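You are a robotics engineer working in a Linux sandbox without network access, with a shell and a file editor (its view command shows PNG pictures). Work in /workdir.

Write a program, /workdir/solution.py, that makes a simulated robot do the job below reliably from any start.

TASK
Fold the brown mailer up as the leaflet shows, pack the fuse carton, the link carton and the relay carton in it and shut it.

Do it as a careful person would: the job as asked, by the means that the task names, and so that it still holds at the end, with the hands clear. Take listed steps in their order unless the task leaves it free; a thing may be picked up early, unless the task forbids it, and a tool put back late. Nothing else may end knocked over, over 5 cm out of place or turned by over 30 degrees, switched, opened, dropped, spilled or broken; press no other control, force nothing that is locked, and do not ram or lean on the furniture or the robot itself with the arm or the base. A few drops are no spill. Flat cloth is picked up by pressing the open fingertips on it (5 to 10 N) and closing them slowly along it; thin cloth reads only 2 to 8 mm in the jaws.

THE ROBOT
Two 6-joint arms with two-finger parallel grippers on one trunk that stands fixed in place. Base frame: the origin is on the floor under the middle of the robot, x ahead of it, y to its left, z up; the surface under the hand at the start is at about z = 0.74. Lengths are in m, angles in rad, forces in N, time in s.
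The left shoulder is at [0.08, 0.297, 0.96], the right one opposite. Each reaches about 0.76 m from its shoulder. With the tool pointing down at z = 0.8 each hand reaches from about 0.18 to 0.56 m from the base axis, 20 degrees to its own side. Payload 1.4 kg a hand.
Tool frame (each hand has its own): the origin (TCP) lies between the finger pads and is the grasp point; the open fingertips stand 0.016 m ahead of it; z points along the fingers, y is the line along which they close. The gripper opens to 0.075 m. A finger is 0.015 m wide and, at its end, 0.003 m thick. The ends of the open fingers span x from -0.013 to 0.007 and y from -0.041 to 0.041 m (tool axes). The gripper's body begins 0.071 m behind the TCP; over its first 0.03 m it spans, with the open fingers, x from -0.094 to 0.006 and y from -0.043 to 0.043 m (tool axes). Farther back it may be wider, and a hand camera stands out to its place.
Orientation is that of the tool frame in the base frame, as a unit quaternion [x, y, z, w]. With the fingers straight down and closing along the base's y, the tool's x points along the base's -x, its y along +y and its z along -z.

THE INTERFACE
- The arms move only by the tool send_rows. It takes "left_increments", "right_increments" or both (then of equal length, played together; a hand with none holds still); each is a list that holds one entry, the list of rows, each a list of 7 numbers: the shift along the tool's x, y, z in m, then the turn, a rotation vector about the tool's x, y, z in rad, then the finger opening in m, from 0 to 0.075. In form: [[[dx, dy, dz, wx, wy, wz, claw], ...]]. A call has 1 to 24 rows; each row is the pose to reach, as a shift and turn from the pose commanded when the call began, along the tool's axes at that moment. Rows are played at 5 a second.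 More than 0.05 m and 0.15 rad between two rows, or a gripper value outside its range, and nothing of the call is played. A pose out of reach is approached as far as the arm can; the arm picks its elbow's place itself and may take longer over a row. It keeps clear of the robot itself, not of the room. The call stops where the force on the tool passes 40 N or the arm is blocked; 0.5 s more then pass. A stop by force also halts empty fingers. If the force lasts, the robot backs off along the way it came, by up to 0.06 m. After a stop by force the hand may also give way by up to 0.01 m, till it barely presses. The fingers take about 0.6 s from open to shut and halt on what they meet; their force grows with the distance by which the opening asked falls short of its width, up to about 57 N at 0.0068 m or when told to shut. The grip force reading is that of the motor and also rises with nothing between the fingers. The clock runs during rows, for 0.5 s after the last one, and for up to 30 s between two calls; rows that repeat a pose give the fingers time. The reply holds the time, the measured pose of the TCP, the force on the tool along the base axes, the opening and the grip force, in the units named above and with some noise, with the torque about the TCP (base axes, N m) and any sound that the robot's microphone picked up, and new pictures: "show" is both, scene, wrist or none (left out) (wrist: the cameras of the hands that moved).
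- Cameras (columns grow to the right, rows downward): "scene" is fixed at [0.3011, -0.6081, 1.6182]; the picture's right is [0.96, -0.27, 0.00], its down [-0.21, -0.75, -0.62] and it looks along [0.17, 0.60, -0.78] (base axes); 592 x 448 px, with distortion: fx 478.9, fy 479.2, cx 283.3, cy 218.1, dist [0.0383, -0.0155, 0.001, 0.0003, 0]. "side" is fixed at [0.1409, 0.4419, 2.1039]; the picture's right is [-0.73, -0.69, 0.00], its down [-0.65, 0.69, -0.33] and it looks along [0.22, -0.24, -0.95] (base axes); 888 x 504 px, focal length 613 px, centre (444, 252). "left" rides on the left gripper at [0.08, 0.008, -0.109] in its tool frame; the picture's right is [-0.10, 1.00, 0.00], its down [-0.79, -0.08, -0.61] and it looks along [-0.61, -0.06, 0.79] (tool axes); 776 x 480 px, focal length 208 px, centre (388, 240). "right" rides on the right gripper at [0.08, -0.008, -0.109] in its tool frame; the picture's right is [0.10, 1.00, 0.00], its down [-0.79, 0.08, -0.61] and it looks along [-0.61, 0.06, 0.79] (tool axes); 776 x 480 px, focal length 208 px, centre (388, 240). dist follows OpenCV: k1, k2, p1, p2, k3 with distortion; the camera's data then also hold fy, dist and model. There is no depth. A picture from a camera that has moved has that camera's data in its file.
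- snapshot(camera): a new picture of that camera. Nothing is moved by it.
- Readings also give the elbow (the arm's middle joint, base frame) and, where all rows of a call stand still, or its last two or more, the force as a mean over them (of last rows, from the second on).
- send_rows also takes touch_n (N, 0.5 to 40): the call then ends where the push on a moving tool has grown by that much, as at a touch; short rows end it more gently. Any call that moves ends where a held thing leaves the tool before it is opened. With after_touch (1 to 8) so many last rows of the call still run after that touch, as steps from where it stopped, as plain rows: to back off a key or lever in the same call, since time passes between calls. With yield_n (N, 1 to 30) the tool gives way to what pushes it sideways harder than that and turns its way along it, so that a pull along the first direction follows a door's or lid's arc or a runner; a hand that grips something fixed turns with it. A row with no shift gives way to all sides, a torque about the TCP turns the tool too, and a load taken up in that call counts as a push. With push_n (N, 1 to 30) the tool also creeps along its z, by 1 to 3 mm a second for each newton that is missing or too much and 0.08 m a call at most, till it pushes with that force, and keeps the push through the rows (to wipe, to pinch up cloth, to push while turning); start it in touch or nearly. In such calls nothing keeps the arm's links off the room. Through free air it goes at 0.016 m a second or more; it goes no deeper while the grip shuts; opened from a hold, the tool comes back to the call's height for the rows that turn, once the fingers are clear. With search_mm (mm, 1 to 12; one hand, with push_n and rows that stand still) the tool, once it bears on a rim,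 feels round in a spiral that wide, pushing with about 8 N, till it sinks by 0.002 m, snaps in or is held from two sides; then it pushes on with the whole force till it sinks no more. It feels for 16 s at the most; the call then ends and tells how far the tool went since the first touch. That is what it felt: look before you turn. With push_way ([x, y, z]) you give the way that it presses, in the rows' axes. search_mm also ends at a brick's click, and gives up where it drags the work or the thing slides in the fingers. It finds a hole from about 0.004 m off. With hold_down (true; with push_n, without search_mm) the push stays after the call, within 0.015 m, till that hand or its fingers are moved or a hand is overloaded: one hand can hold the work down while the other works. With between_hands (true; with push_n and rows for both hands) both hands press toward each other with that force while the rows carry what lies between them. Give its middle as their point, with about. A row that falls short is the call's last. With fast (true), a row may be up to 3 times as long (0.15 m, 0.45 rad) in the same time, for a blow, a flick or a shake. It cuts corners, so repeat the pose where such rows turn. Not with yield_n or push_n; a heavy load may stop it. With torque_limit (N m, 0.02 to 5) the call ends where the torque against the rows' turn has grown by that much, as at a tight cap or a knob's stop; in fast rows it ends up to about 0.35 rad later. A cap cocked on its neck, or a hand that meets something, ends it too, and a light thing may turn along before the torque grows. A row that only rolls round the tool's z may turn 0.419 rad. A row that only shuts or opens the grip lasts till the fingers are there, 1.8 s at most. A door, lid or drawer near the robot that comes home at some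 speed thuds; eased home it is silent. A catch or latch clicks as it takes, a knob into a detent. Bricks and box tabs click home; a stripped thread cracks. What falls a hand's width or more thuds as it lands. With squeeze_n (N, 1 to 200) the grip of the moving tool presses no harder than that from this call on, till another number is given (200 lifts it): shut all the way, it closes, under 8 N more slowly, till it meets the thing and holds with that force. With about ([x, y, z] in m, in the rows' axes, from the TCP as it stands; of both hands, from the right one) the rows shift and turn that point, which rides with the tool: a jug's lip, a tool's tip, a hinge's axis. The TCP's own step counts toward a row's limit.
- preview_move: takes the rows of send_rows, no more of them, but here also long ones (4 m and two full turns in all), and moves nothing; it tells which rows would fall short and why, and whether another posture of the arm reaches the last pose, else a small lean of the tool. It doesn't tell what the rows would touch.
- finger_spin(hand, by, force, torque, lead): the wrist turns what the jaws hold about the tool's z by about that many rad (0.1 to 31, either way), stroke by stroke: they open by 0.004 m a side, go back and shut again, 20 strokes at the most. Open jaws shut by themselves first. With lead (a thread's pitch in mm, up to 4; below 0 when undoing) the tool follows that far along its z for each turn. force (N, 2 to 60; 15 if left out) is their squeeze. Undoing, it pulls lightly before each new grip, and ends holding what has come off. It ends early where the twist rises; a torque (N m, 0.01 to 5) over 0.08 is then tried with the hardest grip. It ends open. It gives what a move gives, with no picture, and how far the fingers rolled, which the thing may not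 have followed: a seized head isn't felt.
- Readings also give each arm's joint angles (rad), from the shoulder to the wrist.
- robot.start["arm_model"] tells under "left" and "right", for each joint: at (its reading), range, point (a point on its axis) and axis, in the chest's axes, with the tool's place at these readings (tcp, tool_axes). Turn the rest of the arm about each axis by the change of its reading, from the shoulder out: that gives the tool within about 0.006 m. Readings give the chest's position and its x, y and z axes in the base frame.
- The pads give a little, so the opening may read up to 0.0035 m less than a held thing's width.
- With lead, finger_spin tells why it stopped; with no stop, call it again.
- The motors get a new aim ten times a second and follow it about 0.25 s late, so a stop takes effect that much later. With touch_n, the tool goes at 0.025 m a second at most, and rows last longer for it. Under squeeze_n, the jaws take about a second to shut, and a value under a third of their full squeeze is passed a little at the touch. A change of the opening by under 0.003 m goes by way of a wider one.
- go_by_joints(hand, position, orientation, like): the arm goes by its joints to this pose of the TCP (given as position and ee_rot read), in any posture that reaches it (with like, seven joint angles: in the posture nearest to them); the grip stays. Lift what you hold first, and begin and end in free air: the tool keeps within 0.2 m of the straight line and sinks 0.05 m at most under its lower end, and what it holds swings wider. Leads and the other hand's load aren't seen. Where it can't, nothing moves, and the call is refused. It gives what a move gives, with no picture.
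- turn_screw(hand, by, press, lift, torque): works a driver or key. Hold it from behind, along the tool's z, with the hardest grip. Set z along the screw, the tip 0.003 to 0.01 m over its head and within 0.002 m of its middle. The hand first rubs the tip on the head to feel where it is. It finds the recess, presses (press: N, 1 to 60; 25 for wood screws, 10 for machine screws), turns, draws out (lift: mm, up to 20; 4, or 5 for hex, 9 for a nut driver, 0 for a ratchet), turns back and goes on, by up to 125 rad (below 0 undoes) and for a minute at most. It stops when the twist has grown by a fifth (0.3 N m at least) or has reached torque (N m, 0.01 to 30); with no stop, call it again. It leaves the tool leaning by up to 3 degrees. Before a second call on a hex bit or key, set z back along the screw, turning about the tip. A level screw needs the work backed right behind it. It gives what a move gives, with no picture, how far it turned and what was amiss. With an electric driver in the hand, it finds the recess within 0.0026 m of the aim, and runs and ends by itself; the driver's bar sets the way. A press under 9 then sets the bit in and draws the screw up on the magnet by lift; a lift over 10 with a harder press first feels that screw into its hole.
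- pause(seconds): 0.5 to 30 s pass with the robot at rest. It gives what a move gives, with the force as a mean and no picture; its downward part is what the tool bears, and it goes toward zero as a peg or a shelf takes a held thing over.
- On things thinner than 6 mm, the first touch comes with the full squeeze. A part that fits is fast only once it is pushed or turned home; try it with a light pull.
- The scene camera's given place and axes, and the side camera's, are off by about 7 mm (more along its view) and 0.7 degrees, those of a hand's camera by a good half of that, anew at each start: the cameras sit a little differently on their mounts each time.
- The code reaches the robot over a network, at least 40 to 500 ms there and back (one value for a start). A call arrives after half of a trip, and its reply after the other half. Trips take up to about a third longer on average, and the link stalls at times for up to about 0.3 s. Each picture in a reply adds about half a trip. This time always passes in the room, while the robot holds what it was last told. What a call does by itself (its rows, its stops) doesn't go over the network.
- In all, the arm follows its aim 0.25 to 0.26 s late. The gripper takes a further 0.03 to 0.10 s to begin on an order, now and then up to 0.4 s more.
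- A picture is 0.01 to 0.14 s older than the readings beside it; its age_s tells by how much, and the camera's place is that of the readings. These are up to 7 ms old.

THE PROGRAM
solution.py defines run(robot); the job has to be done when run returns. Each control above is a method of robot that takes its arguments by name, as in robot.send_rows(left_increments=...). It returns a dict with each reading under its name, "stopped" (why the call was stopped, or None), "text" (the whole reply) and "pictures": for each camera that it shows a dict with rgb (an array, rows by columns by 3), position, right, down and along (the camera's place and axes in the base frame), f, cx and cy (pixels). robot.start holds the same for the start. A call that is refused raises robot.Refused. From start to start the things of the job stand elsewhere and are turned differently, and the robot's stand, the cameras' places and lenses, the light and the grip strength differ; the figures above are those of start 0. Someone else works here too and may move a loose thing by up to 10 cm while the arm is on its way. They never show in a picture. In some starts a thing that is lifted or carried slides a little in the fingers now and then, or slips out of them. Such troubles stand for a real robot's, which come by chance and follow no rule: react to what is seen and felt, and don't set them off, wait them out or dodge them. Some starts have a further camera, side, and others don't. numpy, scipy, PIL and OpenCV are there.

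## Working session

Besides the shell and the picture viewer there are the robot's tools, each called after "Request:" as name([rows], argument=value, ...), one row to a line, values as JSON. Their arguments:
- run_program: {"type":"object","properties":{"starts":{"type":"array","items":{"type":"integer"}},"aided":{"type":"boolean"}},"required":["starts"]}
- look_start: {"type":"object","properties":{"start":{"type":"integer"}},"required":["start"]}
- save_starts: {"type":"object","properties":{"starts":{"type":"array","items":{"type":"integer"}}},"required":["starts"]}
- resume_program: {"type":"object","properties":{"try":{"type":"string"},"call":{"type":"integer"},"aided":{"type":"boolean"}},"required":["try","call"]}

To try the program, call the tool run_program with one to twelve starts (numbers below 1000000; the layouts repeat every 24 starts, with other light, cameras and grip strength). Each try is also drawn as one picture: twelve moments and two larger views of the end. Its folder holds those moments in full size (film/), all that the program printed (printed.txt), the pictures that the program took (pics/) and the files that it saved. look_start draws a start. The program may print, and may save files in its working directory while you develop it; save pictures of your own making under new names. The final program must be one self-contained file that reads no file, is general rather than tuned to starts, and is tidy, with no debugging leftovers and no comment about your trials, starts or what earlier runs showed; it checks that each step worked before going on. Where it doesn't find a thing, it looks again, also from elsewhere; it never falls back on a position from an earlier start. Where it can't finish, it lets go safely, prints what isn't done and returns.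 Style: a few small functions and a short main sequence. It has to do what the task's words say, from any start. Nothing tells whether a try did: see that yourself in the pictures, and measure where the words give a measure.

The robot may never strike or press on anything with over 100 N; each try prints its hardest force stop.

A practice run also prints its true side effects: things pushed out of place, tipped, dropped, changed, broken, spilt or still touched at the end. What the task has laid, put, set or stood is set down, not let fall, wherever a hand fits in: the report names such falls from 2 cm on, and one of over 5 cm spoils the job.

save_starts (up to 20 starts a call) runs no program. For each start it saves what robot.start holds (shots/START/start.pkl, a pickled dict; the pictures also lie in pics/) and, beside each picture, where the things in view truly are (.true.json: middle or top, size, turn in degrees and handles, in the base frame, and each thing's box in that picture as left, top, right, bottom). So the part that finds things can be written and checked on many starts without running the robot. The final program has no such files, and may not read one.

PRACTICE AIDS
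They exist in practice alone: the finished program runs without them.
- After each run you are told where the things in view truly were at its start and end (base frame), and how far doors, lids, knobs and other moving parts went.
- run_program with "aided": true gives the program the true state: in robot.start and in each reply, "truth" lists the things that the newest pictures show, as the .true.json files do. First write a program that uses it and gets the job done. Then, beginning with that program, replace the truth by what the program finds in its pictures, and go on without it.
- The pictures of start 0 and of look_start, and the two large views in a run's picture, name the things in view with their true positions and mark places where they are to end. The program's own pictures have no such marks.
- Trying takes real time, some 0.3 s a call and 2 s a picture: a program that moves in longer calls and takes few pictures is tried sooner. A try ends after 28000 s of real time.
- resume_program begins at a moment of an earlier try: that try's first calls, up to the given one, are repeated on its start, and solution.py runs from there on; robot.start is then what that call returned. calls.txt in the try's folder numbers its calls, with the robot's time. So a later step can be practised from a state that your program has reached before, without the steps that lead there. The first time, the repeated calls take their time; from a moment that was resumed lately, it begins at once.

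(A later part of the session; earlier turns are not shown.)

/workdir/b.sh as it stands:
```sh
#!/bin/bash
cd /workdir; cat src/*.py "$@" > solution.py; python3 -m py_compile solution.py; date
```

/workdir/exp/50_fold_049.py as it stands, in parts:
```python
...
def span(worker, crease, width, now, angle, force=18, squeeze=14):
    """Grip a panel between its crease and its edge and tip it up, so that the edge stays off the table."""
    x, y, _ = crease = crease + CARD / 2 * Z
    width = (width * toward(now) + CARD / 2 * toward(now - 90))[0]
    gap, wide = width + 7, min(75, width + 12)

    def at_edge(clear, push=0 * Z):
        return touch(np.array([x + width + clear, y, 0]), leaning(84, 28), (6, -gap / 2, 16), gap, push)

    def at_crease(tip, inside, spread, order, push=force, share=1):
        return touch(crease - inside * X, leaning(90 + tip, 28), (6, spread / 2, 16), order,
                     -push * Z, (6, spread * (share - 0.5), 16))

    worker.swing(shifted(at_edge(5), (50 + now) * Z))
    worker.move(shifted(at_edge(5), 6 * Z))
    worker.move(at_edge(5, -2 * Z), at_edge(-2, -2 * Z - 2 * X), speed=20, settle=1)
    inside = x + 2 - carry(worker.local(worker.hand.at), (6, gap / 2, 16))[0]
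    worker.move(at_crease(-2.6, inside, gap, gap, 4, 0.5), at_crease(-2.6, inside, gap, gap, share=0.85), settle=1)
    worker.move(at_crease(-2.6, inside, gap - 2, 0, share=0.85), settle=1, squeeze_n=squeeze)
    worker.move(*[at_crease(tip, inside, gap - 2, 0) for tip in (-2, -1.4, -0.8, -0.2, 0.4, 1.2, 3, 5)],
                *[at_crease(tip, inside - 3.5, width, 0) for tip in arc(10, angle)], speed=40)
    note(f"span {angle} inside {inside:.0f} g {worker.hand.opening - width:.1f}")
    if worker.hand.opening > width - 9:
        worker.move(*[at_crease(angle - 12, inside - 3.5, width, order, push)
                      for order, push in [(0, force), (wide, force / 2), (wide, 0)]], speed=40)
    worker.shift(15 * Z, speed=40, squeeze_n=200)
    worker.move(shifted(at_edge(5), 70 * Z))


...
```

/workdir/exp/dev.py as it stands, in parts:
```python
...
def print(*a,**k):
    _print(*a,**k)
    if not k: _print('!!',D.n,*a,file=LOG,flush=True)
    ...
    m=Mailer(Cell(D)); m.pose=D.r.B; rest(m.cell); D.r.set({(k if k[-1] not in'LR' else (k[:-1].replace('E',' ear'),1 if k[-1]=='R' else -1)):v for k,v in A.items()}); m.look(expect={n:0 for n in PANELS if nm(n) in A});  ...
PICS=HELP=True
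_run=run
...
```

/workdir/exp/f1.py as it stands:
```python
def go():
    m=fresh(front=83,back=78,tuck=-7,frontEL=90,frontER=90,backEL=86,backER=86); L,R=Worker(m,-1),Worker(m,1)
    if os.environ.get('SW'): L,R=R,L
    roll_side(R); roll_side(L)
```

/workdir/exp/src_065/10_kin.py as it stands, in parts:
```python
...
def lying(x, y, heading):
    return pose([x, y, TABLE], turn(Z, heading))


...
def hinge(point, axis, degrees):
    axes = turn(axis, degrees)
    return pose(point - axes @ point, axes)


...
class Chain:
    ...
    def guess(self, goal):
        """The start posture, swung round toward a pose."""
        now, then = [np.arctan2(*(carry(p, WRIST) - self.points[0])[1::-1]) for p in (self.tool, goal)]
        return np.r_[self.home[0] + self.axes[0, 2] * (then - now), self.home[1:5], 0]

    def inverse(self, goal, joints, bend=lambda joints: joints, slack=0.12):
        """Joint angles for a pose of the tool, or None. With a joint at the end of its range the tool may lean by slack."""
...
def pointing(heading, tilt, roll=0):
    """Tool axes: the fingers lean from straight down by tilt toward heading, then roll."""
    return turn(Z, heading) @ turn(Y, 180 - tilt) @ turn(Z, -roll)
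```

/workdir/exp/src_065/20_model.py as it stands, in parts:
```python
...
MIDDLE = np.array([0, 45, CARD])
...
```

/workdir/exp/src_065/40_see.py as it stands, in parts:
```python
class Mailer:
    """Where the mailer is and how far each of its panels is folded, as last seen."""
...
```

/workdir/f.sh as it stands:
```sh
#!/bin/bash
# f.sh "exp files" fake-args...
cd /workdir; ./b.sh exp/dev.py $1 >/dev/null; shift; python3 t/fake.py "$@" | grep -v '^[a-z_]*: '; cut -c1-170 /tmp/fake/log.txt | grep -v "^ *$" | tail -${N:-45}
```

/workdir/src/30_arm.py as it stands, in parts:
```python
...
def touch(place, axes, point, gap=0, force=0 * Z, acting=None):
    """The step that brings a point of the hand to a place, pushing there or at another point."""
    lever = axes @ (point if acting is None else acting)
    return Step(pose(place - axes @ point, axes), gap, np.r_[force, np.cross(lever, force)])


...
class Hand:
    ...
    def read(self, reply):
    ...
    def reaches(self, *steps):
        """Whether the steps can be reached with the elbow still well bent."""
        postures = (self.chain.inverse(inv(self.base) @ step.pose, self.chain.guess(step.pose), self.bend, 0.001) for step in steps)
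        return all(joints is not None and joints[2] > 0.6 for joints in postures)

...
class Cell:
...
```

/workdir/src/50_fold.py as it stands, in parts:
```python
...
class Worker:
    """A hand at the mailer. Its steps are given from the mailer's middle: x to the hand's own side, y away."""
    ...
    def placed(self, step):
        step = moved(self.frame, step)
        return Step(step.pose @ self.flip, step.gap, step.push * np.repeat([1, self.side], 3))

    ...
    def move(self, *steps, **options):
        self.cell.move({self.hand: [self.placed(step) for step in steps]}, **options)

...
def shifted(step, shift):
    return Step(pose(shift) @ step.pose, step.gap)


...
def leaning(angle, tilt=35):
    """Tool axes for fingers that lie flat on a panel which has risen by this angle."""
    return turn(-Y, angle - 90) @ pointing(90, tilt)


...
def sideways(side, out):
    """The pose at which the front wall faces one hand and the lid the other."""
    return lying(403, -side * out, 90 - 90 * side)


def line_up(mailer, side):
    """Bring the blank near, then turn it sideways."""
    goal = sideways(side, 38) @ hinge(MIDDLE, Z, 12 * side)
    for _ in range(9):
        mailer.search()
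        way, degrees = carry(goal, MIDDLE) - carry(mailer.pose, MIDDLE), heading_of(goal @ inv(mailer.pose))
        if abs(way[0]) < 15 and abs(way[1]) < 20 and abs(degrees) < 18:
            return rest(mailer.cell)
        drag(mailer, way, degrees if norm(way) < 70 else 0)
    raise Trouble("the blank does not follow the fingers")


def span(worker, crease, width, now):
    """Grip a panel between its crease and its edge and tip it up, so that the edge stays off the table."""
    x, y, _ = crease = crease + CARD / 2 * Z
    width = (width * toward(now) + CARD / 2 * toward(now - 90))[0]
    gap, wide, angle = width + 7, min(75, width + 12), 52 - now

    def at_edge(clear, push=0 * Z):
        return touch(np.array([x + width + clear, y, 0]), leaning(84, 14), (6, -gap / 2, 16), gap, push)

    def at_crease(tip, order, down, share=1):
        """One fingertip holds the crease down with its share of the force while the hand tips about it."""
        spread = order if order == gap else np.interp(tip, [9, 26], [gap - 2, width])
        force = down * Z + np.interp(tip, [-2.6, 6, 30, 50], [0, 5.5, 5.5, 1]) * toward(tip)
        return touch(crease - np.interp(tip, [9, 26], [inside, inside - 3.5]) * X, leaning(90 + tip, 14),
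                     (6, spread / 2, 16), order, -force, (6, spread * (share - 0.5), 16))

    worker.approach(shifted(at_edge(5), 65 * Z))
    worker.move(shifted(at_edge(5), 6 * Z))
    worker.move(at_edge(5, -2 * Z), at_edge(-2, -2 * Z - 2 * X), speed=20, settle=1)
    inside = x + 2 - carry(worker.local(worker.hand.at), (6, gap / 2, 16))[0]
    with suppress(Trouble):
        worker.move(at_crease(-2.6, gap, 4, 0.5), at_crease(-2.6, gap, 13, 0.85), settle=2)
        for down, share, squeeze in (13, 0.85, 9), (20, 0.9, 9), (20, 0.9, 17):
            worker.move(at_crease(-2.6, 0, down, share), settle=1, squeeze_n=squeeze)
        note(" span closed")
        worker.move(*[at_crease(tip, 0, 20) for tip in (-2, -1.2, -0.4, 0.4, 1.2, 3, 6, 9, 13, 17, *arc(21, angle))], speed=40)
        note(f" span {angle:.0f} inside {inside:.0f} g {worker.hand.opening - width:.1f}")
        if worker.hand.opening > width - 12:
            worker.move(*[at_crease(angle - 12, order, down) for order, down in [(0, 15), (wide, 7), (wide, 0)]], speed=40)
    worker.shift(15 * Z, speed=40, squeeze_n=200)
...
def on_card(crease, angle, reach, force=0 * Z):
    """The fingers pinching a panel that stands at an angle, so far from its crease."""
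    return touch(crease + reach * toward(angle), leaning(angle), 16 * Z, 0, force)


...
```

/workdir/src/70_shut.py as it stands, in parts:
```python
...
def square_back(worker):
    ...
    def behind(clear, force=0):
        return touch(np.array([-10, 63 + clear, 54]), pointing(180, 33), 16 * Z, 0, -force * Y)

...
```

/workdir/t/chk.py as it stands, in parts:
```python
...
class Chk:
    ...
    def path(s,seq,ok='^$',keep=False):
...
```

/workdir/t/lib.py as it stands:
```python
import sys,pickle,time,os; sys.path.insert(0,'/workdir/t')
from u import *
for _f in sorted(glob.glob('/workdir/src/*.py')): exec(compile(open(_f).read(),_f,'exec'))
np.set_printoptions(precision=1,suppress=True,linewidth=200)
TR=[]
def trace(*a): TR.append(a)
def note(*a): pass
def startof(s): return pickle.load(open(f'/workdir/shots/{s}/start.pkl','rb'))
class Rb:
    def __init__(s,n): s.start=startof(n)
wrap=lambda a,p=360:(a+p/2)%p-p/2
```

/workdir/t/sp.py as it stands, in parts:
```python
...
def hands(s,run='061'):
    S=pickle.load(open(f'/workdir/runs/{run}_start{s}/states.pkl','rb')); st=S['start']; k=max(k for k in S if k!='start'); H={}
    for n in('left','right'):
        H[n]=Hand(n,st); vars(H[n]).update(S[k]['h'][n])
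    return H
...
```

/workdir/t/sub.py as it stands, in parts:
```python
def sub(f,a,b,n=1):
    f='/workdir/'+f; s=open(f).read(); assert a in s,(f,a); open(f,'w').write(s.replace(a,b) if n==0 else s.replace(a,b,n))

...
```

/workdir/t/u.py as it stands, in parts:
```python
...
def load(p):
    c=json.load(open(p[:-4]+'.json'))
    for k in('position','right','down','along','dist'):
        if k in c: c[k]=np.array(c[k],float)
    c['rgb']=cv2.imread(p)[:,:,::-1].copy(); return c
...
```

```bash
cd /workdir; cat > /tmp/a.py <<'E'
exec(open('/workdir/t/lib.py').read())
cells=[]
for r in [f'061_start{i}' for i in range(12)]+[f'065_start{i}' for i in range(12,22)]:
    S=pickle.load(open(f'/workdir/runs/{r}/states.pkl','rb')); c=Cell(type('R',(),{'start':S['start']})); s=S[60]
    for h in c.hands.values(): vars(h).update(s['h'][h.name])
    cells.append(c)
pickle.dump([{h.side:(h.bias,h.base) for h in c.hands.values()} for c in cells],open('/tmp/cals.pkl','wb'))
def margin(h,P):
    lim=h.chain.limits.copy(); h.chain.limits=lim+[-1,1]; q=h.chain.inverse(inv(h.base)@P,h.chain.guess(P),h.bend); h.chain.limits=lim
    return (-99,0) if q is None else (np.degrees(min(lim[3,1]-q[3],q[3]-lim[3,0])),q[2])
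print(np.degrees(cells[0].left.chain.limits))
for x in(390,403,418):
  for out in(20,38,58):
    row=[]
    for d in(-8,2,12,22,30):
        M=[]
        for c in cells[::2]:
            for side in(1,-1):
                m=Mailer(c); m.pose=lying(x,-side*out,90-90*side)@hinge(MIDDLE,Z,d*side); w=Worker(m,side,90-90*side)
                st=touch(np.array([59+62.7+5,28,0]),leaning(84,14),(6,-35,16),70)
                M.append([margin(w.hand,w.placed(shifted(st,z*Z)).pose) for z in(65,0)]+[margin(w.hand,w.placed(on_card(np.array([59,28,1.5]),139,38.7)).pose)])
        M=np.array(M); row.append('%4.0f%4.0f%4.0f e%.2f'%(*M[:,:,0].min(0),M[:,1:,1].min()))
    print(x,out,' |'.join(row))
E
python3 /tmp/a.py
```

```text
[[-147.4  172.4]
 [ -87.4  117.4]
 [   2.6  174.4]
 [ -87.4   87.4]
 [   2.6  177.4]
 [-117.4  117.4]]
390 20   49  61 -12 e0.40 |  46  57  16 e0.92 |  41  52  40 e1.23 |  35  46  62 e1.32 |  29  40  77 e1.14
390 38   50  62   1 e0.77 |  47  58  23 e1.10 |  42  53  46 e1.36 |  37  47  67 e1.37 |  31  42  82 e1.20
390 58   51  63   9 e1.00 |  48  59  30 e1.26 |  43  54  52 e1.49 |  38  48  73 e1.42 |  32  43  80 e1.25
403 20   47  59 -99 e0.00 |  44  55  16 e0.85 |  39  50  40 e1.18 |  33  43  62 e1.23 |  26  37  77 e1.02
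403 38   48  60  -1 e0.66 |  45  56  23 e1.04 |  40  51  46 e1.31 |  34  45  68 e1.28 |  28  38  82 e1.09
403 58   49  62   8 e0.92 |  46  57  30 e1.21 |  41  52  53 e1.45 |  35  46  73 e1.33 |  29  40  80 e1.15
418 20   46  57 -99 e0.00 |  42  53  15 e0.75 |  37  47  41 e1.12 |  29  40  63 e1.11 |  21  32  77 e0.87
418 38   47  58  -5 e0.47 |  43  54  23 e0.96 |  38  48  47 e1.26 |  31  41  68 e1.16 |  23  34  82 e0.95
418 58   48  59   7 e0.82 |  44  55  31 e1.14 |  39  50  53 e1.39 |  32  43  73 e1.22 |  25  36  80 e1.02
```

```bash
cd /workdir; sed -n '197p;200,202p;254,255p' src/50_fold.py | cut -c1-170; sed -n '32p;35p;73p;97p' src/70_shut.py
```

```text
        worker.move(*[at_crease(tip, 0, 20) for tip in (-2, -1.2, -0.4, 0.4, 1.2, 3, 6, 9, 13, 17, *arc(21, angle))], speed=40)
            worker.move(*[at_crease(angle - 12, order, down) for order, down in [(0, 15), (wide, 7), (wide, 0)]], speed=40)
    worker.shift(15 * Z, speed=40, squeeze_n=200)
    worker.move(shifted(at_edge(5), 65 * Z))
    work_crease(worker, [on_card(crease, angle, reach, -2 * Z) for angle in arc(38, 84)] + over, 60)
    worker.move(*over[::-1])
    worker.approach(shifted(astride(0, 30), [70, -25, 50]))
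    worker.move(shifted(astride(0, 30), 40 * X), astride(0, 30))
    worker.move(shifted(behind(20), 35 * Z), behind(20), speed=60)
    worker.approach(shifted(astride(*start), [130, 0, 25]))
```

```bash
cd /workdir; cat > t/mg.py <<'E'
exec(open('/workdir/t/lib.py').read())
cells=[]
for r in [f'061_start{i}' for i in range(12)]+[f'065_start{i}' for i in range(12,22)]:
    S=pickle.load(open(f'/workdir/runs/{r}/states.pkl','rb')); c=Cell(type('R',(),{'start':S['start']})); s=S[60]
    for h in c.hands.values(): vars(h).update(s['h'][h.name])
    cells.append(c)
def margin(h,P):
    lim=h.chain.limits.copy(); h.chain.limits=lim+[-1,1]; q=h.chain.inverse(inv(h.base)@P,h.chain.guess(P),h.bend); h.chain.limits=lim
    return (-99,0) if q is None else (np.degrees(min(lim[3,1]-q[3],q[3]-lim[3,0])),q[2])
def ok(h,P): return h.chain.inverse(inv(h.base)@P,h.chain.guess(P),h.bend) is not None
E
cat > /tmp/a.py <<'E'
exec(open('/workdir/t/mg.py').read())
for x in(390,403,418):
  for out in(20,38,58):
    row=[]
    for d in(-6,0,6,12,18,24):
        M=[]
        for c in cells[::2]:
            for side in(1,-1):
                m=Mailer(c); m.pose=lying(x,-side*out,90-90*side)@hinge(MIDDLE,Z,d*side); w=Worker(m,side,90-90*side)
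                M.append([margin(w.hand,w.placed(touch(np.array([59,28,3]),leaning(90+t,14),(6,31,16))).pose) for t in(42,52)])
        M=np.array(M); row.append('%4.0f%4.0f e%.2f'%(*M[:,:,0].min(0),M[:,1:,1].min()))
    print(x,out,' |'.join(row))
E
python3 /tmp/a.py; grep -h -B1 "== raise_front" runs/065_start*/log.txt | grep -v == | cut -c1-80 | head -0; for s in 12 13 14 15 16 17 18 19 20 21; do grep -A14 "== raise_front" runs/065_start$s/log.txt | grep -E "span [0-9]" | cut -c1-120; done
```

```text
390 20   -8 -99 e0.00 |  -2 -99 e0.00 |   4 -99 e0.00 |  11 -99 e0.00 |  19 -99 e0.00 |  26  14 e0.65
390 38   -1 -99 e0.00 |   5 -99 e0.00 |  11 -99 e0.00 |  18  -1 e0.55 |  24  11 e0.74 |  31  22 e0.88
390 58    6 -19 e0.41 |  11 -10 e0.58 |  17  -0 e0.71 |  24   9 e0.84 |  30  19 e0.95 |  37  30 e1.07
403 20  -99 -99 e0.00 | -11 -99 e0.00 |  -1 -99 e0.00 |   8 -99 e0.00 |  16 -99 e0.00 |  24   9 e0.46
403 38   -4 -99 e0.00 |   2 -99 e0.00 |   8 -99 e0.00 |  15 -99 e0.00 |  23   8 e0.58 |  30  21 e0.78
403 58    3 -99 e0.00 |   9 -99 e0.00 |  15  -5 e0.53 |  22   7 e0.71 |  29  18 e0.86 |  36  29 e0.98
418 20  -99 -99 e0.00 | -99 -99 e0.00 | -99 -99 e0.00 | -99 -99 e0.00 |  10 -99 e0.00 |  20 -99 e0.00
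418 38  -99 -99 e0.00 |  -5 -99 e0.00 |   4 -99 e0.00 |  12 -99 e0.00 |  20 -99 e0.00 |  27  17 e0.62
418 58   -1 -99 e0.00 |   5 -99 e0.00 |  12 -99 e0.00 |  19   2 e0.49 |  27  15 e0.71 |  34  27 e0.87
164 246s span 52 inside 14 g -4.7 l e[-10  3 -5] F[9 -12 23] g58.0 (410, 38, 175, 0) front=54
197 357s span 52 inside 13 g -5.4 r e[3 -1 -4] F[-1 3 16] g51.7 (417, -41, -180, 0) tuck=55
163 222s span 52 inside 11 g -17.9 r e[-4 1 -9] F[0 2 13] g44.8 (397, -45, 6, 0) front=18
195 329s span 52 inside 13 g -5.4 l e[-3 2 -4] F[1 5 16] g51.7 (411, 42, -1, 0) tuck=55
195 279s span 52 inside 15 g -4.6 l e[4 -2 -3] F[0 -5 16] g58.1  front=55
228 388s span 52 inside 7 g -5.7 r e[1 1 -1] F[-1 4 18] g51.4 (405, -55, -180, 0) tuck=55
154 211s span 52 inside 15 g -4.6 l e[4 -3 -4] F[1 -4 14] g58.1  front=54
187 318s span 52 inside 10 g -5.1 r e[3 2 -3] F[-2 5 14] g52.0 (420, -52, -180, 0) tuck=55
145 260s span 52 inside 11 g -45.5 l e[6  6 -17] F[5 -3 11] g17.2 (407, 39, 174, 0) front=18
161 288s span 36 inside 11 g -4.2 l e[5 -1 -3] F[0 -4 21] g56.4 (406, 37, 174, 0) front=57
136 213s span 52 inside 15 g -12.8 r e[-4 0 -8] F[-10 -10 18] g49.9 (416, -48, 6, 0) front=16
168 328s span 52 inside 4 g -4.9 l e[-1 0 -2] F[0 1 19] g52.2  tuck=55
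163 256s span 52 inside 11 g -13.3 l e[6 0 -7] F[3 -4 14] g49.4 (377, 44, 179, 0) front=16
179 279s span 35 inside 8 g -3.1 l e[4 -1 -2] F[-3 1 22] g57.3  front=55
163 216s span 52 inside 8 g -4.0 r e[-4 -1 -3] F[-1 -3 19] g58.7 (405, -41, 6, 0) front=54
196 322s span 52 inside 13 g -6.1 l e[-3 1 -4] F[4 2 14] g51.0 (409, 51, 0, 0) tuck=55
302 434s span 52 inside 16 g -42.9 r e[-5  7 -18] F[-3 -6 9] g19.8 (392, -36, 7, 0) front=9
318 455s span 44 inside 16 g -4.4 r e[-4 -3 -3] F[-1 -6 18] g57.9  front=56
170 273s span 34 inside 5 g -4.8 l e[9 0 -5] F[0 -2 23] g55.4  front=58
```

```bash
cd /workdir; cat > /tmp/e.py <<'E'
import sys; sys.path.insert(0,'/workdir/t')
from sub import *
sub('src/50_fold.py','gap, wide, angle = width + 7, min(75, width + 12), 52 - now','gap, wide = width + 7, min(75, width + 12)')
sub('src/50_fold.py','''    with suppress(Trouble):
        worker.move(at_crease(-2.6, gap, 4''','''    angle = next((tip for tip in np.arange(52 - now, 25, -2) if worker.hand.reaches(worker.placed(at_crease(tip, 0, 0)))), 25)
    with suppress(Trouble):
        worker.move(at_crease(-2.6, gap, 4''')
sub('src/50_fold.py','sideways(side, 38) @ hinge(MIDDLE, Z, 12 * side)','sideways(side, 45) @ hinge(MIDDLE, Z, 16 * side)')
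sub('src/50_fold.py','abs(way[0]) < 15 and abs(way[1]) < 20 and abs(degrees) < 18','abs(way[0]) < 18 and abs(way[1]) < 20 and abs(degrees) < 14')
sub('src/70_shut.py','pointing(180, 33), 16 * Z, 0, -force * Y','pointing(173, 33), 16 * Z, 0, -force * Y')
sub('src/70_shut.py','shifted(behind(20), 35 * Z), behind(20)','shifted(behind(18), 35 * Z), behind(18)')
E
python3 /tmp/e.py; NZ=1.2 python3 t/ghost.py 6 | cut -c1-150
```

```text
84 jobs
beam park:78>pick:55 5 19.0 9 r [ 479.   99. -147.]
beam park:78>pick:56 8 16.2 9 r [ 479.   99. -147.]
beam park:78>pick:58 8 16.2 9 r [ 479.   99. -147.]
beam park:78>pick:59 5 22.4 9 r [ 479.   99. -147.]
beam roll_side:423>raise_side:369 1 16.6 8 l [414.   6. -82.]
beam roll_side:423>raise_side:372 1 18.6 8 l [415.   7. -81.]
beam roll_side:423>raise_side:375 1 24.9 8 l [415.   7. -81.]
drags line_up 84 -6.0 
limit fold_wing:32 13 0.0 1 l [440.  -6. -95.] J4
limit line_up:167>rest:84 1 3.0 0 r [426.  25. 154.] J4
limit line_up:168>drag:151 6 1.8 0 r [435.  23. 148.] J4
limit park:78>pick:52 3 0.6 0 r [ 455. -161.  -51.] J6
limit park:78>pick:55 3 0.6 0 r [ 455. -161.  -51.] J6
limit park:78>pick:56 3 0.6 0 r [ 455. -161.  -51.] J6
limit park:78>pick:58 3 0.6 0 r [ 455. -161.  -51.] J6
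limit park:78>pick:59 3 0.6 0 r [ 455. -161.  -51.] J6
limit raise_back:281 3 0.0 3 l [394.  49.   7.] J4
limit raise_back:282 3 0.0 3 l [394.  49.   7.] J4
limit raise_front:253>take_edge:216>span:198 30 0.0 18 l [404.  44. 176.] J4
limit roll_side:435>let_go:238 1 3.7 22 r [422. -13. -85.] J4
table roll_side:423>raise_side:372 84 13.5 3 l [422.   9. -96.]
```

```bash
cd /workdir; sed -i 's/^PICS=HELP=True/PICS,HELP=True,False/' exp/dev.py; sed -i 's/roll_side(R); roll_side(L)/roll_side(R); note(" one"); roll_side(L); note(" two")/' exp/f1.py; KS=.7 MU=.4 N=200 ./f.sh exp/f1.py 22 425 0 -90 | grep -A1 -E "pressed|one|two|TROU|END" | cut -c1-150 | tail -24; ./b.sh exp/dev.py
```

```text
29 59s pressed r e[1 1 -3] F[-3 0 24] g43.4 (425, 0, -89, 0) rimR=92 innerR=89
       Rf/outerR:11N Rf/rimR:26N Lf/tuck:61N Rf/innerR:0 RF/outerR:2 Rf/front_earR:3 RF/innerR:4 RF/rimR:4 Rf/floor:4 Rf/back_earR:4 RF/front_earR:5 R
--
35 72s one r e[0 0 0] F[-1 1 0] g60.0  
40 79s hold front r e[0 0 0] F[0 -1 8] g3.1  front=90
--
56 113s pressed l e[1 -1 -3] F[6 1 23] g43.4  rimL=91 innerL=89
       Lf/outerL:8N Lf/rimL:25N Rf/front:61N Lf/innerL:0 LF/innerL:2 Lf/front_earL:3 LF/rimL:3 LF/outerL:4 Lf/floor:5 LF/front_earL:5 Lf/back_earL:6 L
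60 121s two l e[0 0 0] F[1 1 0] g60.0 (429, -4, -89, 0) rimL=90 innerL=90
       Lf/outerL:10N Rf/front:73N Lf/rimL:25N Lf/innerL:0 Lf/front_earL:3
END 60 121s real 20s (429, -4, -89, 0) {'fuse carton': (530, 385, 740, 0, 0), 'link carton': (530, -385, 740, 0, 0), 'relay carton': (470, 462, 740, 0
!! 60 dry run ok
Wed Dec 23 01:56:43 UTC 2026
```

Request:
run_program(starts=[24,25,26,27,28,29,30,31,32,33,34,35], aided=true)

```text
start 24: the program ran to its end; ended at 643 s after 447 calls; force stops 0; side effects: none; picture: runs/066_start24/film.png
truly, at the start (base frame, m): brown mailer middle [0.402, 0.108, 0.741], turned -116.0 degrees; fuse carton middle [0.311, 0.349, 0.754], turned 74.0 degrees; brown mailer inside top [0.406, 0.106, 0.743], turned -116.0 degrees; link carton middle [0.508, -0.333, 0.752], turned 77.0 degrees; relay carton middle [0.404, 0.368, 0.755], turned -100.0 degrees; brown mailer right front ear middle [0.267, 0.033, 0.741], turned to -0.0 degrees (shut 90.0, open 0.0); brown mailer right wall top middle [0.329, -0.045, 0.741], turned to 0.0 degrees (shut 90.0, open 0.0); brown mailer right inner wall middle [0.314, -0.076, 0.741], turned to 0.0 degrees (shut 90.0, open 0.0); brown mailer right outer wall middle [0.344, -0.014, 0.741], turned to -0.0 degrees (shut 90.0, open 0.0); brown mailer left front ear middle [0.377, 0.26, 0.741], turned to -0.0 degrees (shut 90.0, open 0.0); brown mailer right back ear middle [0.428, -0.045, 0.741], turned to 0.0 degrees (shut 90.0, open 0.0); brown mailer front wall middle [0.321, 0.147, 0.741], turned to 0.0 degrees (shut 90.0, open 0.0); brown mailer left outer wall middle [0.461, 0.229, 0.741], turned to -0.0 degrees (shut 90.0, open 0.0); brown mailer left wall top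 middle [0.476, 0.261, 0.741], turned to 0.0 degrees (shut 90.0, open 0.0); brown mailer left inner wall middle [0.491, 0.292, 0.741], turned to 0.0 degrees (shut 90.0, open 0.0); brown mailer back wall middle [0.484, 0.068, 0.741], turned to -0.0 degrees (shut 90.0, open 0.0)
truly, at the end (base frame, m): brown mailer middle [0.384, 0.046, 0.742], turned 172.0 degrees; fuse carton middle [0.525, 0.384, 0.754], turned 0.0 degrees; brown mailer inside top [0.383, 0.042, 0.743], turned 172.0 degrees; link carton middle [0.521, -0.386, 0.752], turned 0.0 degrees; relay carton middle [0.467, 0.459, 0.755], turned 179.0 degrees; brown mailer tuck flap middle [0.345, -0.216, 0.742], turned to -0.0 degrees (shut 90.0, open 0.0); brown mailer right front ear middle [0.272, 0.152, 0.742], turned to 0.1 degrees (shut 90.0, open 0.0); brown mailer lid middle [0.358, -0.132, 0.742], turned to -0.0 degrees (shut 90.0, open 0.0); brown mailer front wall middle [0.397, 0.135, 0.742], turned to 0.0 degrees (shut 90.0, open 0.0); brown mailer right lid wing middle [0.244, -0.116, 0.742], turned to 0.1 degrees (shut 90.0, open 0.0); brown mailer left lid wing middle [0.472, -0.149, 0.742], turned to 0.1 degrees (shut 90.0, open 0.0); brown mailer right outer wall middle [0.25, 0.065, 0.741], turned to -0.0 degrees (shut 90.0, open 0.0); brown mailer right wall top middle [0.216, 0.07, 0.741], turned to -0.0 degrees (shut 90.0, open 0.0); brown mailer right inner wall middle [0.182, 0.075, 0.741], turned to -0.0 degrees (shut 90.0, open 0.0); brown mailer back wall middle [0.371, -0.044, 0.742], turned to 0.0 degrees (shut 90.0, open 0.0); brown mailer left front ear middle [0.522, 0.115, 0.742], turned to -0.0 degrees (shut 90.0, open 0.0)
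truly, parts that move: brown mailer right front ear turns from 90 (shut) to 0 (open) degrees: -0 at the start, -0 to 0.1 on the way, 0.1 at the end; brown mailer right wall top turns from 90 (shut) to 0 (open) degrees: 0 at the start, 0 to 0 on the way, -0 at the end; brown mailer right inner wall turns from 90 (shut) to 0 (open) degrees: 0 at the start, 0 to 0 on the way, -0 at the end; brown mailer right outer wall turns from 90 (shut) to 0 (open) degrees: -0 at the start, -0.1 to -0 on the way, -0 at the end; brown mailer left front ear turns from 90 (shut) to 0 (open) degrees: -0 at the start, -0.1 to 0.1 on the way, -0 at the end; brown mailer right back ear turns from 90 (shut) to 0 (open) degrees: 0 at the start, -0.1 to 0.2 on the way, 0.2 at the end; brown mailer front wall turns from 90 (shut) to 0 (open) degrees: 0 at the start, 0 to 0.2 on the way, 0 at the end; brown mailer left outer wall turns from 90 (shut) to 0 (open) degrees: -0 at the start, -0.1 to 0.1 on the way, 0 at the end
line_up: the blank does not follow the fingers
line_up: the blank does not follow the fingers
line_up: the blank does not follow the fingers
line_up: the blank does not follow the fingers
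Stopped, as line_up keeps going wrong. Not done: folding the mailer up, packing the cartons, shutting the mailer.

start 25: the program ran to its end; ended at 1279 s after 605 calls; force stops 0; side effects: none; picture: runs/066_start25/film.png
truly, at the start (base frame, m): brown mailer middle [0.408, 0.05, 0.741], turned -85.0 degrees; fuse carton middle [0.682, 0.345, 0.754], turned 134.0 degrees; brown mailer inside top [0.412, 0.051, 0.743], turned -85.0 degrees; link carton middle [0.565, -0.184, 0.752], turned 76.0 degrees; relay carton middle [0.396, 0.428, 0.755], turned -178.0 degrees; brown mailer right front ear middle [0.33, -0.083, 0.741], turned to -0.0 degrees (shut 90.0, open 0.0); brown mailer front wall middle [0.318, 0.042, 0.741], turned to 0.0 degrees (shut 90.0, open 0.0); brown mailer left front ear middle [0.308, 0.168, 0.741], turned to -0.0 degrees (shut 90.0, open 0.0); brown mailer left inner wall middle [0.39, 0.254, 0.741], turned to 0.0 degrees (shut 90.0, open 0.0); brown mailer left wall top middle [0.393, 0.219, 0.741], turned to 0.0 degrees (shut 90.0, open 0.0); brown mailer right outer wall middle [0.419, -0.084, 0.741], turned to -0.0 degrees (shut 90.0, open 0.0); brown mailer left outer wall middle [0.396, 0.185, 0.741], turned to -0.0 degrees (shut 90.0, open 0.0); brown mailer right wall top middle [0.422, -0.119, 0.741], turned to 0.0 degrees (shut 90.0, open 0.0); brown mailer right inner wall middle [0.425, -0.153, 0.741], turned to 0.0 degrees (shut 90.0, open 0.0); brown mailer left back ear middle [0.486, 0.184, 0.741], turned to 0.0 degrees (shut 90.0, open 0.0); brown mailer right back ear middle [0.507, -0.068, 0.741], turned to 0.0 degrees (shut 90.0, open 0.0)
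truly, at the end (base frame, m): brown mailer middle [0.416, 0.005, 0.741], turned -83.0 degrees; fuse carton middle [0.412, 0.056, 0.757], turned -173.0 degrees; brown mailer inside top [0.42, 0.005, 0.743], turned -83.0 degrees; link carton middle [0.424, -0.042, 0.755], turned -171.0 degrees; relay carton middle [0.42, 0.008, 0.758], turned -172.0 degrees; brown mailer left wall top middle [0.403, 0.104, 0.805], turned to 80.4 degrees (shut 90.0, open 0.0); brown mailer left front ear middle [0.371, 0.1, 0.772], turned to 89.5 degrees (shut 90.0, open 0.0); brown mailer left outer wall middle [0.403, 0.107, 0.773], turned to 89.6 degrees (shut 90.0, open 0.0); brown mailer left inner wall middle [0.404, 0.1, 0.775], turned to 98.8 degrees (shut 90.0, open 0.0); brown mailer left lid wing middle [0.405, 0.095, 0.779], turned to 92.9 degrees (shut 90.0, open 0.0); brown mailer right wall top middle [0.429, -0.095, 0.804], turned to 91.0 degrees (shut 90.0, open 0.0); brown mailer left back ear middle [0.435, 0.108, 0.771], turned to 89.5 degrees (shut 90.0, open 0.0); brown mailer right front ear middle [0.396, -0.099, 0.772], turned to 89.7 degrees (shut 90.0, open 0.0); brown mailer right outer wall middle [0.43, -0.098, 0.773], turned to 89.6 degrees (shut 90.0, open 0.0); brown mailer right inner wall middle [0.429, -0.091, 0.773], turned to 88.3 degrees (shut 90.0, open 0.0); brown mailer right lid wing middle [0.428, -0.083, 0.779], turned to 98.4 degrees (shut 90.0, open 0.0)
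truly, parts that move: brown mailer right front ear turns from 90 (shut) to 0 (open) degrees: -0 at the start, -5.1 to 154.4 on the way, 89.7 at the end; brown mailer front wall turns from 90 (shut) to 0 (open) degrees: 0 at the start, 0 to 138.2 on the way, 89.1 at the end; brown mailer left front ear turns from 90 (shut) to 0 (open) degrees: -0 at the start, -5.1 to 152.6 on the way, 89.5 at the end; brown mailer left inner wall turns from 90 (shut) to 0 (open) degrees: 0 at the start, -0.1 to 110.3 on the way, 98.8 at the end; brown mailer left wall top turns from 90 (shut) to 0 (open) degrees: 0 at the start, -0.1 to 90.5 on the way, 80.4 at the end; brown mailer right outer wall turns from 90 (shut) to 0 (open) degrees: -0 at the start, -0.1 to 90.4 on the way, 89.6 at the end; brown mailer left outer wall turns from 90 (shut) to 0 (open) degrees: -0 at the start, -0.2 to 90.4 on the way, 89.6 at the end; brown mailer right wall top turns from 90 (shut) to 0 (open) degrees: 0 at the start, 0 to 98.7 on the way, 91 at the end
The mailer is folded, packed and shut.

start 26: the program ran to its end; ended at 1144 s after 555 calls; force stops 0; side effects: none; picture: runs/066_start26/film.png
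truly, at the start (base frame, m): brown mailer middle [0.465, -0.159, 0.741], turned 36.0 degrees; fuse carton middle [0.461, 0.355, 0.754], turned 167.0 degrees; brown mailer inside top [0.463, -0.156, 0.743], turned 36.0 degrees; link carton middle [0.507, -0.381, 0.752], turned 100.0 degrees; relay carton middle [0.352, 0.233, 0.755], turned 105.0 degrees; brown mailer tuck flap middle [0.309, 0.055, 0.741], turned to -0.0 degrees (shut 90.0, open 0.0); brown mailer left outer wall middle [0.356, -0.239, 0.741], turned to -0.0 degrees (shut 90.0, open 0.0); brown mailer left back ear middle [0.311, -0.161, 0.741], turned to 0.0 degrees (shut 90.0, open 0.0); brown mailer left wall top middle [0.328, -0.259, 0.741], turned to -0.0 degrees (shut 90.0, open 0.0); brown mailer left inner wall middle [0.3, -0.279, 0.741], turned to 0.0 degrees (shut 90.0, open 0.0); brown mailer lid middle [0.36, -0.014, 0.741], turned to -0.0 degrees (shut 90.0, open 0.0); brown mailer back wall middle [0.412, -0.086, 0.741], turned to -0.0 degrees (shut 90.0, open 0.0); brown mailer left front ear middle [0.415, -0.305, 0.741], turned to -0.0 degrees (shut 90.0, open 0.0); brown mailer left lid wing middle [0.266, -0.081, 0.741], turned to 0.0 degrees (shut 90.0, open 0.0); brown mailer right lid wing middle [0.452, 0.054, 0.741], turned to 0.0 degrees (shut 90.0, open 0.0); brown mailer front wall middle [0.518, -0.232, 0.741], turned to 0.0 degrees (shut 90.0, open 0.0)
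truly, at the end (base frame, m): brown mailer middle [0.426, 0.011, 0.741], turned -89.0 degrees; fuse carton middle [0.427, 0.065, 0.757], turned -180.0 degrees; brown mailer inside top [0.43, 0.012, 0.743], turned -89.0 degrees; link carton middle [0.429, -0.033, 0.755], turned -177.0 degrees; relay carton middle [0.43, 0.017, 0.758], turned -179.0 degrees; brown mailer left wall top middle [0.424, 0.112, 0.805], turned to 80.0 degrees (shut 90.0, open 0.0); brown mailer left front ear middle [0.391, 0.111, 0.772], turned to 89.5 degrees (shut 90.0, open 0.0); brown mailer right wall top middle [0.429, -0.089, 0.805], turned to 89.0 degrees (shut 90.0, open 0.0); brown mailer left outer wall middle [0.424, 0.115, 0.773], turned to 89.6 degrees (shut 90.0, open 0.0); brown mailer right front ear middle [0.395, -0.089, 0.772], turned to 89.5 degrees (shut 90.0, open 0.0); brown mailer left inner wall middle [0.424, 0.108, 0.775], turned to 99.2 degrees (shut 90.0, open 0.0); brown mailer left lid wing middle [0.425, 0.1, 0.779], turned to 97.2 degrees (shut 90.0, open 0.0); brown mailer right outer wall middle [0.429, -0.092, 0.773], turned to 89.6 degrees (shut 90.0, open 0.0); brown mailer right inner wall middle [0.428, -0.085, 0.774], turned to 90.3 degrees (shut 90.0, open 0.0); brown mailer right lid wing middle [0.429, -0.077, 0.779], turned to 98.2 degrees (shut 90.0, open 0.0); brown mailer right back ear middle [0.461, -0.088, 0.771], turned to 89.5 degrees (shut 90.0, open 0.0)
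truly, parts that move: brown mailer tuck flap turns from 90 (shut) to 0 (open) degrees: -0 at the start, -31.2 to 115.4 on the way, 88.6 at the end; brown mailer left outer wall turns from 90 (shut) to 0 (open) degrees: -0 at the start, -0 to 90.5 on the way, 89.6 at the end; brown mailer left back ear turns from 90 (shut) to 0 (open) degrees: 0 at the start, -3 to 143.6 on the way, 89.5 at the end; brown mailer left wall top turns from 90 (shut) to 0 (open) degrees: -0 at the start, -0.1 to 89.4 on the way, 80 at the end; brown mailer left inner wall turns from 90 (shut) to 0 (open) degrees: 0 at the start, 0 to 107.7 on the way, 99.2 at the end; brown mailer lid turns from 90 (shut) to 0 (open) degrees: -0 at the start, -21.7 to 91.4 on the way, 91 at the end; brown mailer back wall turns from 90 (shut) to 0 (open) degrees: -0 at the start, -0 to 136.5 on the way, 91.2 at the end; brown mailer left front ear turns from 90 (shut) to 0 (open) degrees: -0 at the start, -4.5 to 155.5 on the way, 89.5 at the end
The mailer is folded, packed and shut.

start 27: the program ran to its end; ended at 1110 s after 591 calls; force stops 0; side effects: none; picture: runs/066_start27/film.png
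truly, at the start (base frame, m): brown mailer middle [0.526, -0.142, 0.741], turned 86.0 degrees; fuse carton middle [0.387, 0.174, 0.754], turned 133.0 degrees; brown mailer inside top [0.522, -0.141, 0.743], turned 86.0 degrees; link carton middle [0.449, -0.539, 0.752], turned -143.0 degrees; relay carton middle [0.591, 0.246, 0.755], turned 27.0 degrees; brown mailer tuck flap middle [0.261, -0.125, 0.741], turned to -0.0 degrees (shut 90.0, open 0.0); brown mailer lid middle [0.347, -0.13, 0.741], turned to -0.0 degrees (shut 90.0, open 0.0); brown mailer left lid wing middle [0.339, -0.246, 0.741], turned to 0.0 degrees (shut 90.0, open 0.0); brown mailer back wall middle [0.435, -0.136, 0.741], turned to -0.0 degrees (shut 90.0, open 0.0); brown mailer right lid wing middle [0.353, -0.015, 0.741], turned to 0.0 degrees (shut 90.0, open 0.0); brown mailer left back ear middle [0.429, -0.262, 0.741], turned to 0.0 degrees (shut 90.0, open 0.0); brown mailer right back ear middle [0.444, -0.01, 0.741], turned to 0.0 degrees (shut 90.0, open 0.0); brown mailer left outer wall middle [0.517, -0.276, 0.741], turned to -0.0 degrees (shut 90.0, open 0.0); brown mailer left wall top middle [0.515, -0.311, 0.741], turned to 0.0 degrees (shut 90.0, open 0.0); brown mailer right outer wall middle [0.534, -0.007, 0.741], turned to -0.0 degrees (shut 90.0, open 0.0); brown mailer left inner wall middle [0.513, -0.345, 0.741], turned to 0.0 degrees (shut 90.0, open 0.0)
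truly, at the end (base frame, m): brown mailer middle [0.427, -0.004, 0.741], turned -91.0 degrees; fuse carton middle [0.428, 0.05, 0.757], turned 177.0 degrees; link carton middle [0.429, -0.052, 0.755], turned 179.0 degrees; relay carton middle [0.428, 0.002, 0.758], turned -1.0 degrees; brown mailer right wall top middle [0.425, -0.104, 0.805], turned to 90.1 degrees (shut 90.0, open 0.0); brown mailer left wall top middle [0.428, 0.097, 0.805], turned to 80.2 degrees (shut 90.0, open 0.0); brown mailer right front ear middle [0.392, -0.103, 0.772], turned to 89.6 degrees (shut 90.0, open 0.0); brown mailer left front ear middle [0.395, 0.097, 0.772], turned to 89.5 degrees (shut 90.0, open 0.0); brown mailer right outer wall middle [0.425, -0.107, 0.773], turned to 89.6 degrees (shut 90.0, open 0.0); brown mailer left outer wall middle [0.428, 0.1, 0.773], turned to 89.6 degrees (shut 90.0, open 0.0); brown mailer right inner wall middle [0.425, -0.1, 0.773], turned to 89.2 degrees (shut 90.0, open 0.0); brown mailer left inner wall middle [0.428, 0.093, 0.775], turned to 99.0 degrees (shut 90.0, open 0.0); brown mailer right lid wing middle [0.426, -0.092, 0.779], turned to 98.3 degrees (shut 90.0, open 0.0); brown mailer left lid wing middle [0.428, 0.085, 0.779], turned to 97.3 degrees (shut 90.0, open 0.0); brown mailer right back ear middle [0.457, -0.104, 0.771], turned to 89.5 degrees (shut 90.0, open 0.0); brown mailer left back ear middle [0.46, 0.096, 0.771], turned to 89.5 degrees (shut 90.0, open 0.0)
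truly, parts that move: brown mailer tuck flap turns from 90 (shut) to 0 (open) degrees: -0 at the start, -31 to 107.4 on the way, 88.5 at the end; brown mailer lid turns from 90 (shut) to 0 (open) degrees: -0 at the start, -20.5 to 92.5 on the way, 91 at the end; brown mailer left lid wing turns from 90 (shut) to 0 (open) degrees: 0 at the start, 0 to 163.9 on the way, 97.3 at the end; brown mailer back wall turns from 90 (shut) to 0 (open) degrees: -0 at the start, -0.1 to 136.7 on the way, 91.2 at the end; brown mailer right lid wing turns from 90 (shut) to 0 (open) degrees: 0 at the start, -0.1 to 165 on the way, 98.3 at the end; brown mailer left back ear turns from 90 (shut) to 0 (open) degrees: 0 at the start, -3.2 to 146.2 on the way, 89.5 at the end; brown mailer right back ear turns from 90 (shut) to 0 (open) degrees: 0 at the start, -1.2 to 142.7 on the way, 89.5 at the end; brown mailer left outer wall turns from 90 (shut) to 0 (open) degrees: -0 at the start, -0.8 to 90.5 on the way, 89.6 at the end
The mailer is folded, packed and shut.

start 28: the program ran to its end; ended at 1198 s after 634 calls; force stops 0; side effects: none; picture: runs/066_start28/film.png
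truly, at the start (base frame, m): brown mailer middle [0.526, -0.055, 0.741], turned 145.0 degrees; fuse carton middle [0.503, 0.199, 0.754], turned -69.0 degrees; brown mailer inside top [0.524, -0.058, 0.743], turned 145.0 degrees; link carton middle [0.604, -0.403, 0.752], turned 178.0 degrees; relay carton middle [0.351, 0.305, 0.755], turned -78.0 degrees; brown mailer right inner wall middle [0.36, 0.064, 0.741], turned to 0.0 degrees (shut 90.0, open 0.0); brown mailer right wall top middle [0.388, 0.044, 0.741], turned to 0.0 degrees (shut 90.0, open 0.0); brown mailer right lid wing middle [0.328, -0.135, 0.741], turned to 0.0 degrees (shut 90.0, open 0.0); brown mailer right outer wall middle [0.416, 0.024, 0.741], turned to -0.0 degrees (shut 90.0, open 0.0); brown mailer right back ear middle [0.372, -0.054, 0.741], turned to 0.0 degrees (shut 90.0, open 0.0); brown mailer right front ear middle [0.475, 0.091, 0.741], turned to -0.0 degrees (shut 90.0, open 0.0); brown mailer lid middle [0.422, -0.201, 0.741], turned to -0.0 degrees (shut 90.0, open 0.0); brown mailer tuck flap middle [0.373, -0.27, 0.741], turned to -0.0 degrees (shut 90.0, open 0.0); brown mailer back wall middle [0.474, -0.128, 0.741], turned to -0.0 degrees (shut 90.0, open 0.0); brown mailer left lid wing middle [0.516, -0.268, 0.741], turned to 0.0 degrees (shut 90.0, open 0.0); brown mailer front wall middle [0.579, 0.019, 0.741], turned to 0.0 degrees (shut 90.0, open 0.0)
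truly, at the end (base frame, m): brown mailer middle [0.413, 0.003, 0.741], turned -88.0 degrees; fuse carton middle [0.413, 0.054, 0.757], turned 1.0 degrees; brown mailer inside top [0.417, 0.003, 0.743], turned -88.0 degrees; link carton middle [0.416, -0.046, 0.755], turned -179.0 degrees; brown mailer left wall top middle [0.41, 0.103, 0.805], turned to 88.8 degrees (shut 90.0, open 0.0); brown mailer right wall top middle [0.416, -0.097, 0.805], turned to 82.3 degrees (shut 90.0, open 0.0); brown mailer left front ear middle [0.377, 0.102, 0.772], turned to 89.5 degrees (shut 90.0, open 0.0); brown mailer right front ear middle [0.383, -0.098, 0.772], turned to 89.6 degrees (shut 90.0, open 0.0); brown mailer left outer wall middle [0.41, 0.106, 0.773], turned to 89.6 degrees (shut 90.0, open 0.0); brown mailer left inner wall middle [0.41, 0.099, 0.774], turned to 90.6 degrees (shut 90.0, open 0.0); brown mailer right outer wall middle [0.416, -0.101, 0.773], turned to 89.6 degrees (shut 90.0, open 0.0); brown mailer left lid wing middle [0.411, 0.093, 0.779], turned to 94.6 degrees (shut 90.0, open 0.0); brown mailer right inner wall middle [0.416, -0.094, 0.774], turned to 97.0 degrees (shut 90.0, open 0.0); brown mailer left back ear middle [0.442, 0.104, 0.771], turned to 89.5 degrees (shut 90.0, open 0.0); brown mailer lid middle [0.413, 0.003, 0.802], turned to 91.0 degrees (shut 90.0, open 0.0); brown mailer front wall middle [0.353, 0.001, 0.773], turned to 89.1 degrees (shut 90.0, open 0.0)
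truly, parts that move: brown mailer right inner wall turns from 90 (shut) to 0 (open) degrees: 0 at the start, -0.1 to 110.7 on the way, 97 at the end; brown mailer right wall top turns from 90 (shut) to 0 (open) degrees: 0 at the start, -0.1 to 90.7 on the way, 82.3 at the end; brown mailer right lid wing turns from 90 (shut) to 0 (open) degrees: 0 at the start, 0 to 166.8 on the way, 94.9 at the end; brown mailer right outer wall turns from 90 (shut) to 0 (open) degrees: -0 at the start, -0.3 to 90.6 on the way, 89.6 at the end; brown mailer right back ear turns from 90 (shut) to 0 (open) degrees: 0 at the start, -2.5 to 146 on the way, 89.5 at the end; brown mailer right front ear turns from 90 (shut) to 0 (open) degrees: -0 at the start, -5.4 to 153.7 on the way, 89.6 at the end; brown mailer lid turns from 90 (shut) to 0 (open) degrees: -0 at the start, -21.7 to 91.1 on the way, 91 at the end; brown mailer tuck flap turns from 90 (shut) to 0 (open) degrees: -0 at the start, -29.6 to 114.8 on the way, 88.6 at the end
fold_wing: the wing has sprung back
The mailer is folded, packed and shut.

start 29: the program ran to its end; ended at 1241 s after 662 calls; force stops 0; side effects: none; picture: runs/066_start29/film.png
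truly, at the start (base frame, m): brown mailer middle [0.525, 0.057, 0.741], turned 75.0 degrees; fuse carton middle [0.427, 0.364, 0.754], turned 167.0 degrees; brown mailer inside top [0.522, 0.058, 0.743], turned 75.0 degrees; link carton middle [0.402, -0.235, 0.752], turned -168.0 degrees; relay carton middle [0.574, 0.366, 0.755], turned -50.0 degrees; brown mailer left lid wing middle [0.322, -0.009, 0.741], turned to 0.0 degrees (shut 90.0, open 0.0); brown mailer right lid wing middle [0.381, 0.214, 0.741], turned to 0.0 degrees (shut 90.0, open 0.0); brown mailer left back ear middle [0.407, -0.043, 0.741], turned to 0.0 degrees (shut 90.0, open 0.0); brown mailer tuck flap middle [0.269, 0.124, 0.741], turned to -0.0 degrees (shut 90.0, open 0.0); brown mailer lid middle [0.352, 0.102, 0.741], turned to -0.0 degrees (shut 90.0, open 0.0); brown mailer right back ear middle [0.471, 0.201, 0.741], turned to 0.0 degrees (shut 90.0, open 0.0); brown mailer back wall middle [0.438, 0.08, 0.741], turned to -0.0 degrees (shut 90.0, open 0.0); brown mailer left wall top middle [0.482, -0.108, 0.741], turned to 0.0 degrees (shut 90.0, open 0.0); brown mailer left inner wall middle [0.473, -0.141, 0.741], turned to 0.0 degrees (shut 90.0, open 0.0); brown mailer left outer wall middle [0.491, -0.074, 0.741], turned to -0.0 degrees (shut 90.0, open 0.0); brown mailer right outer wall middle [0.56, 0.187, 0.741], turned to -0.0 degrees (shut 90.0, open 0.0)
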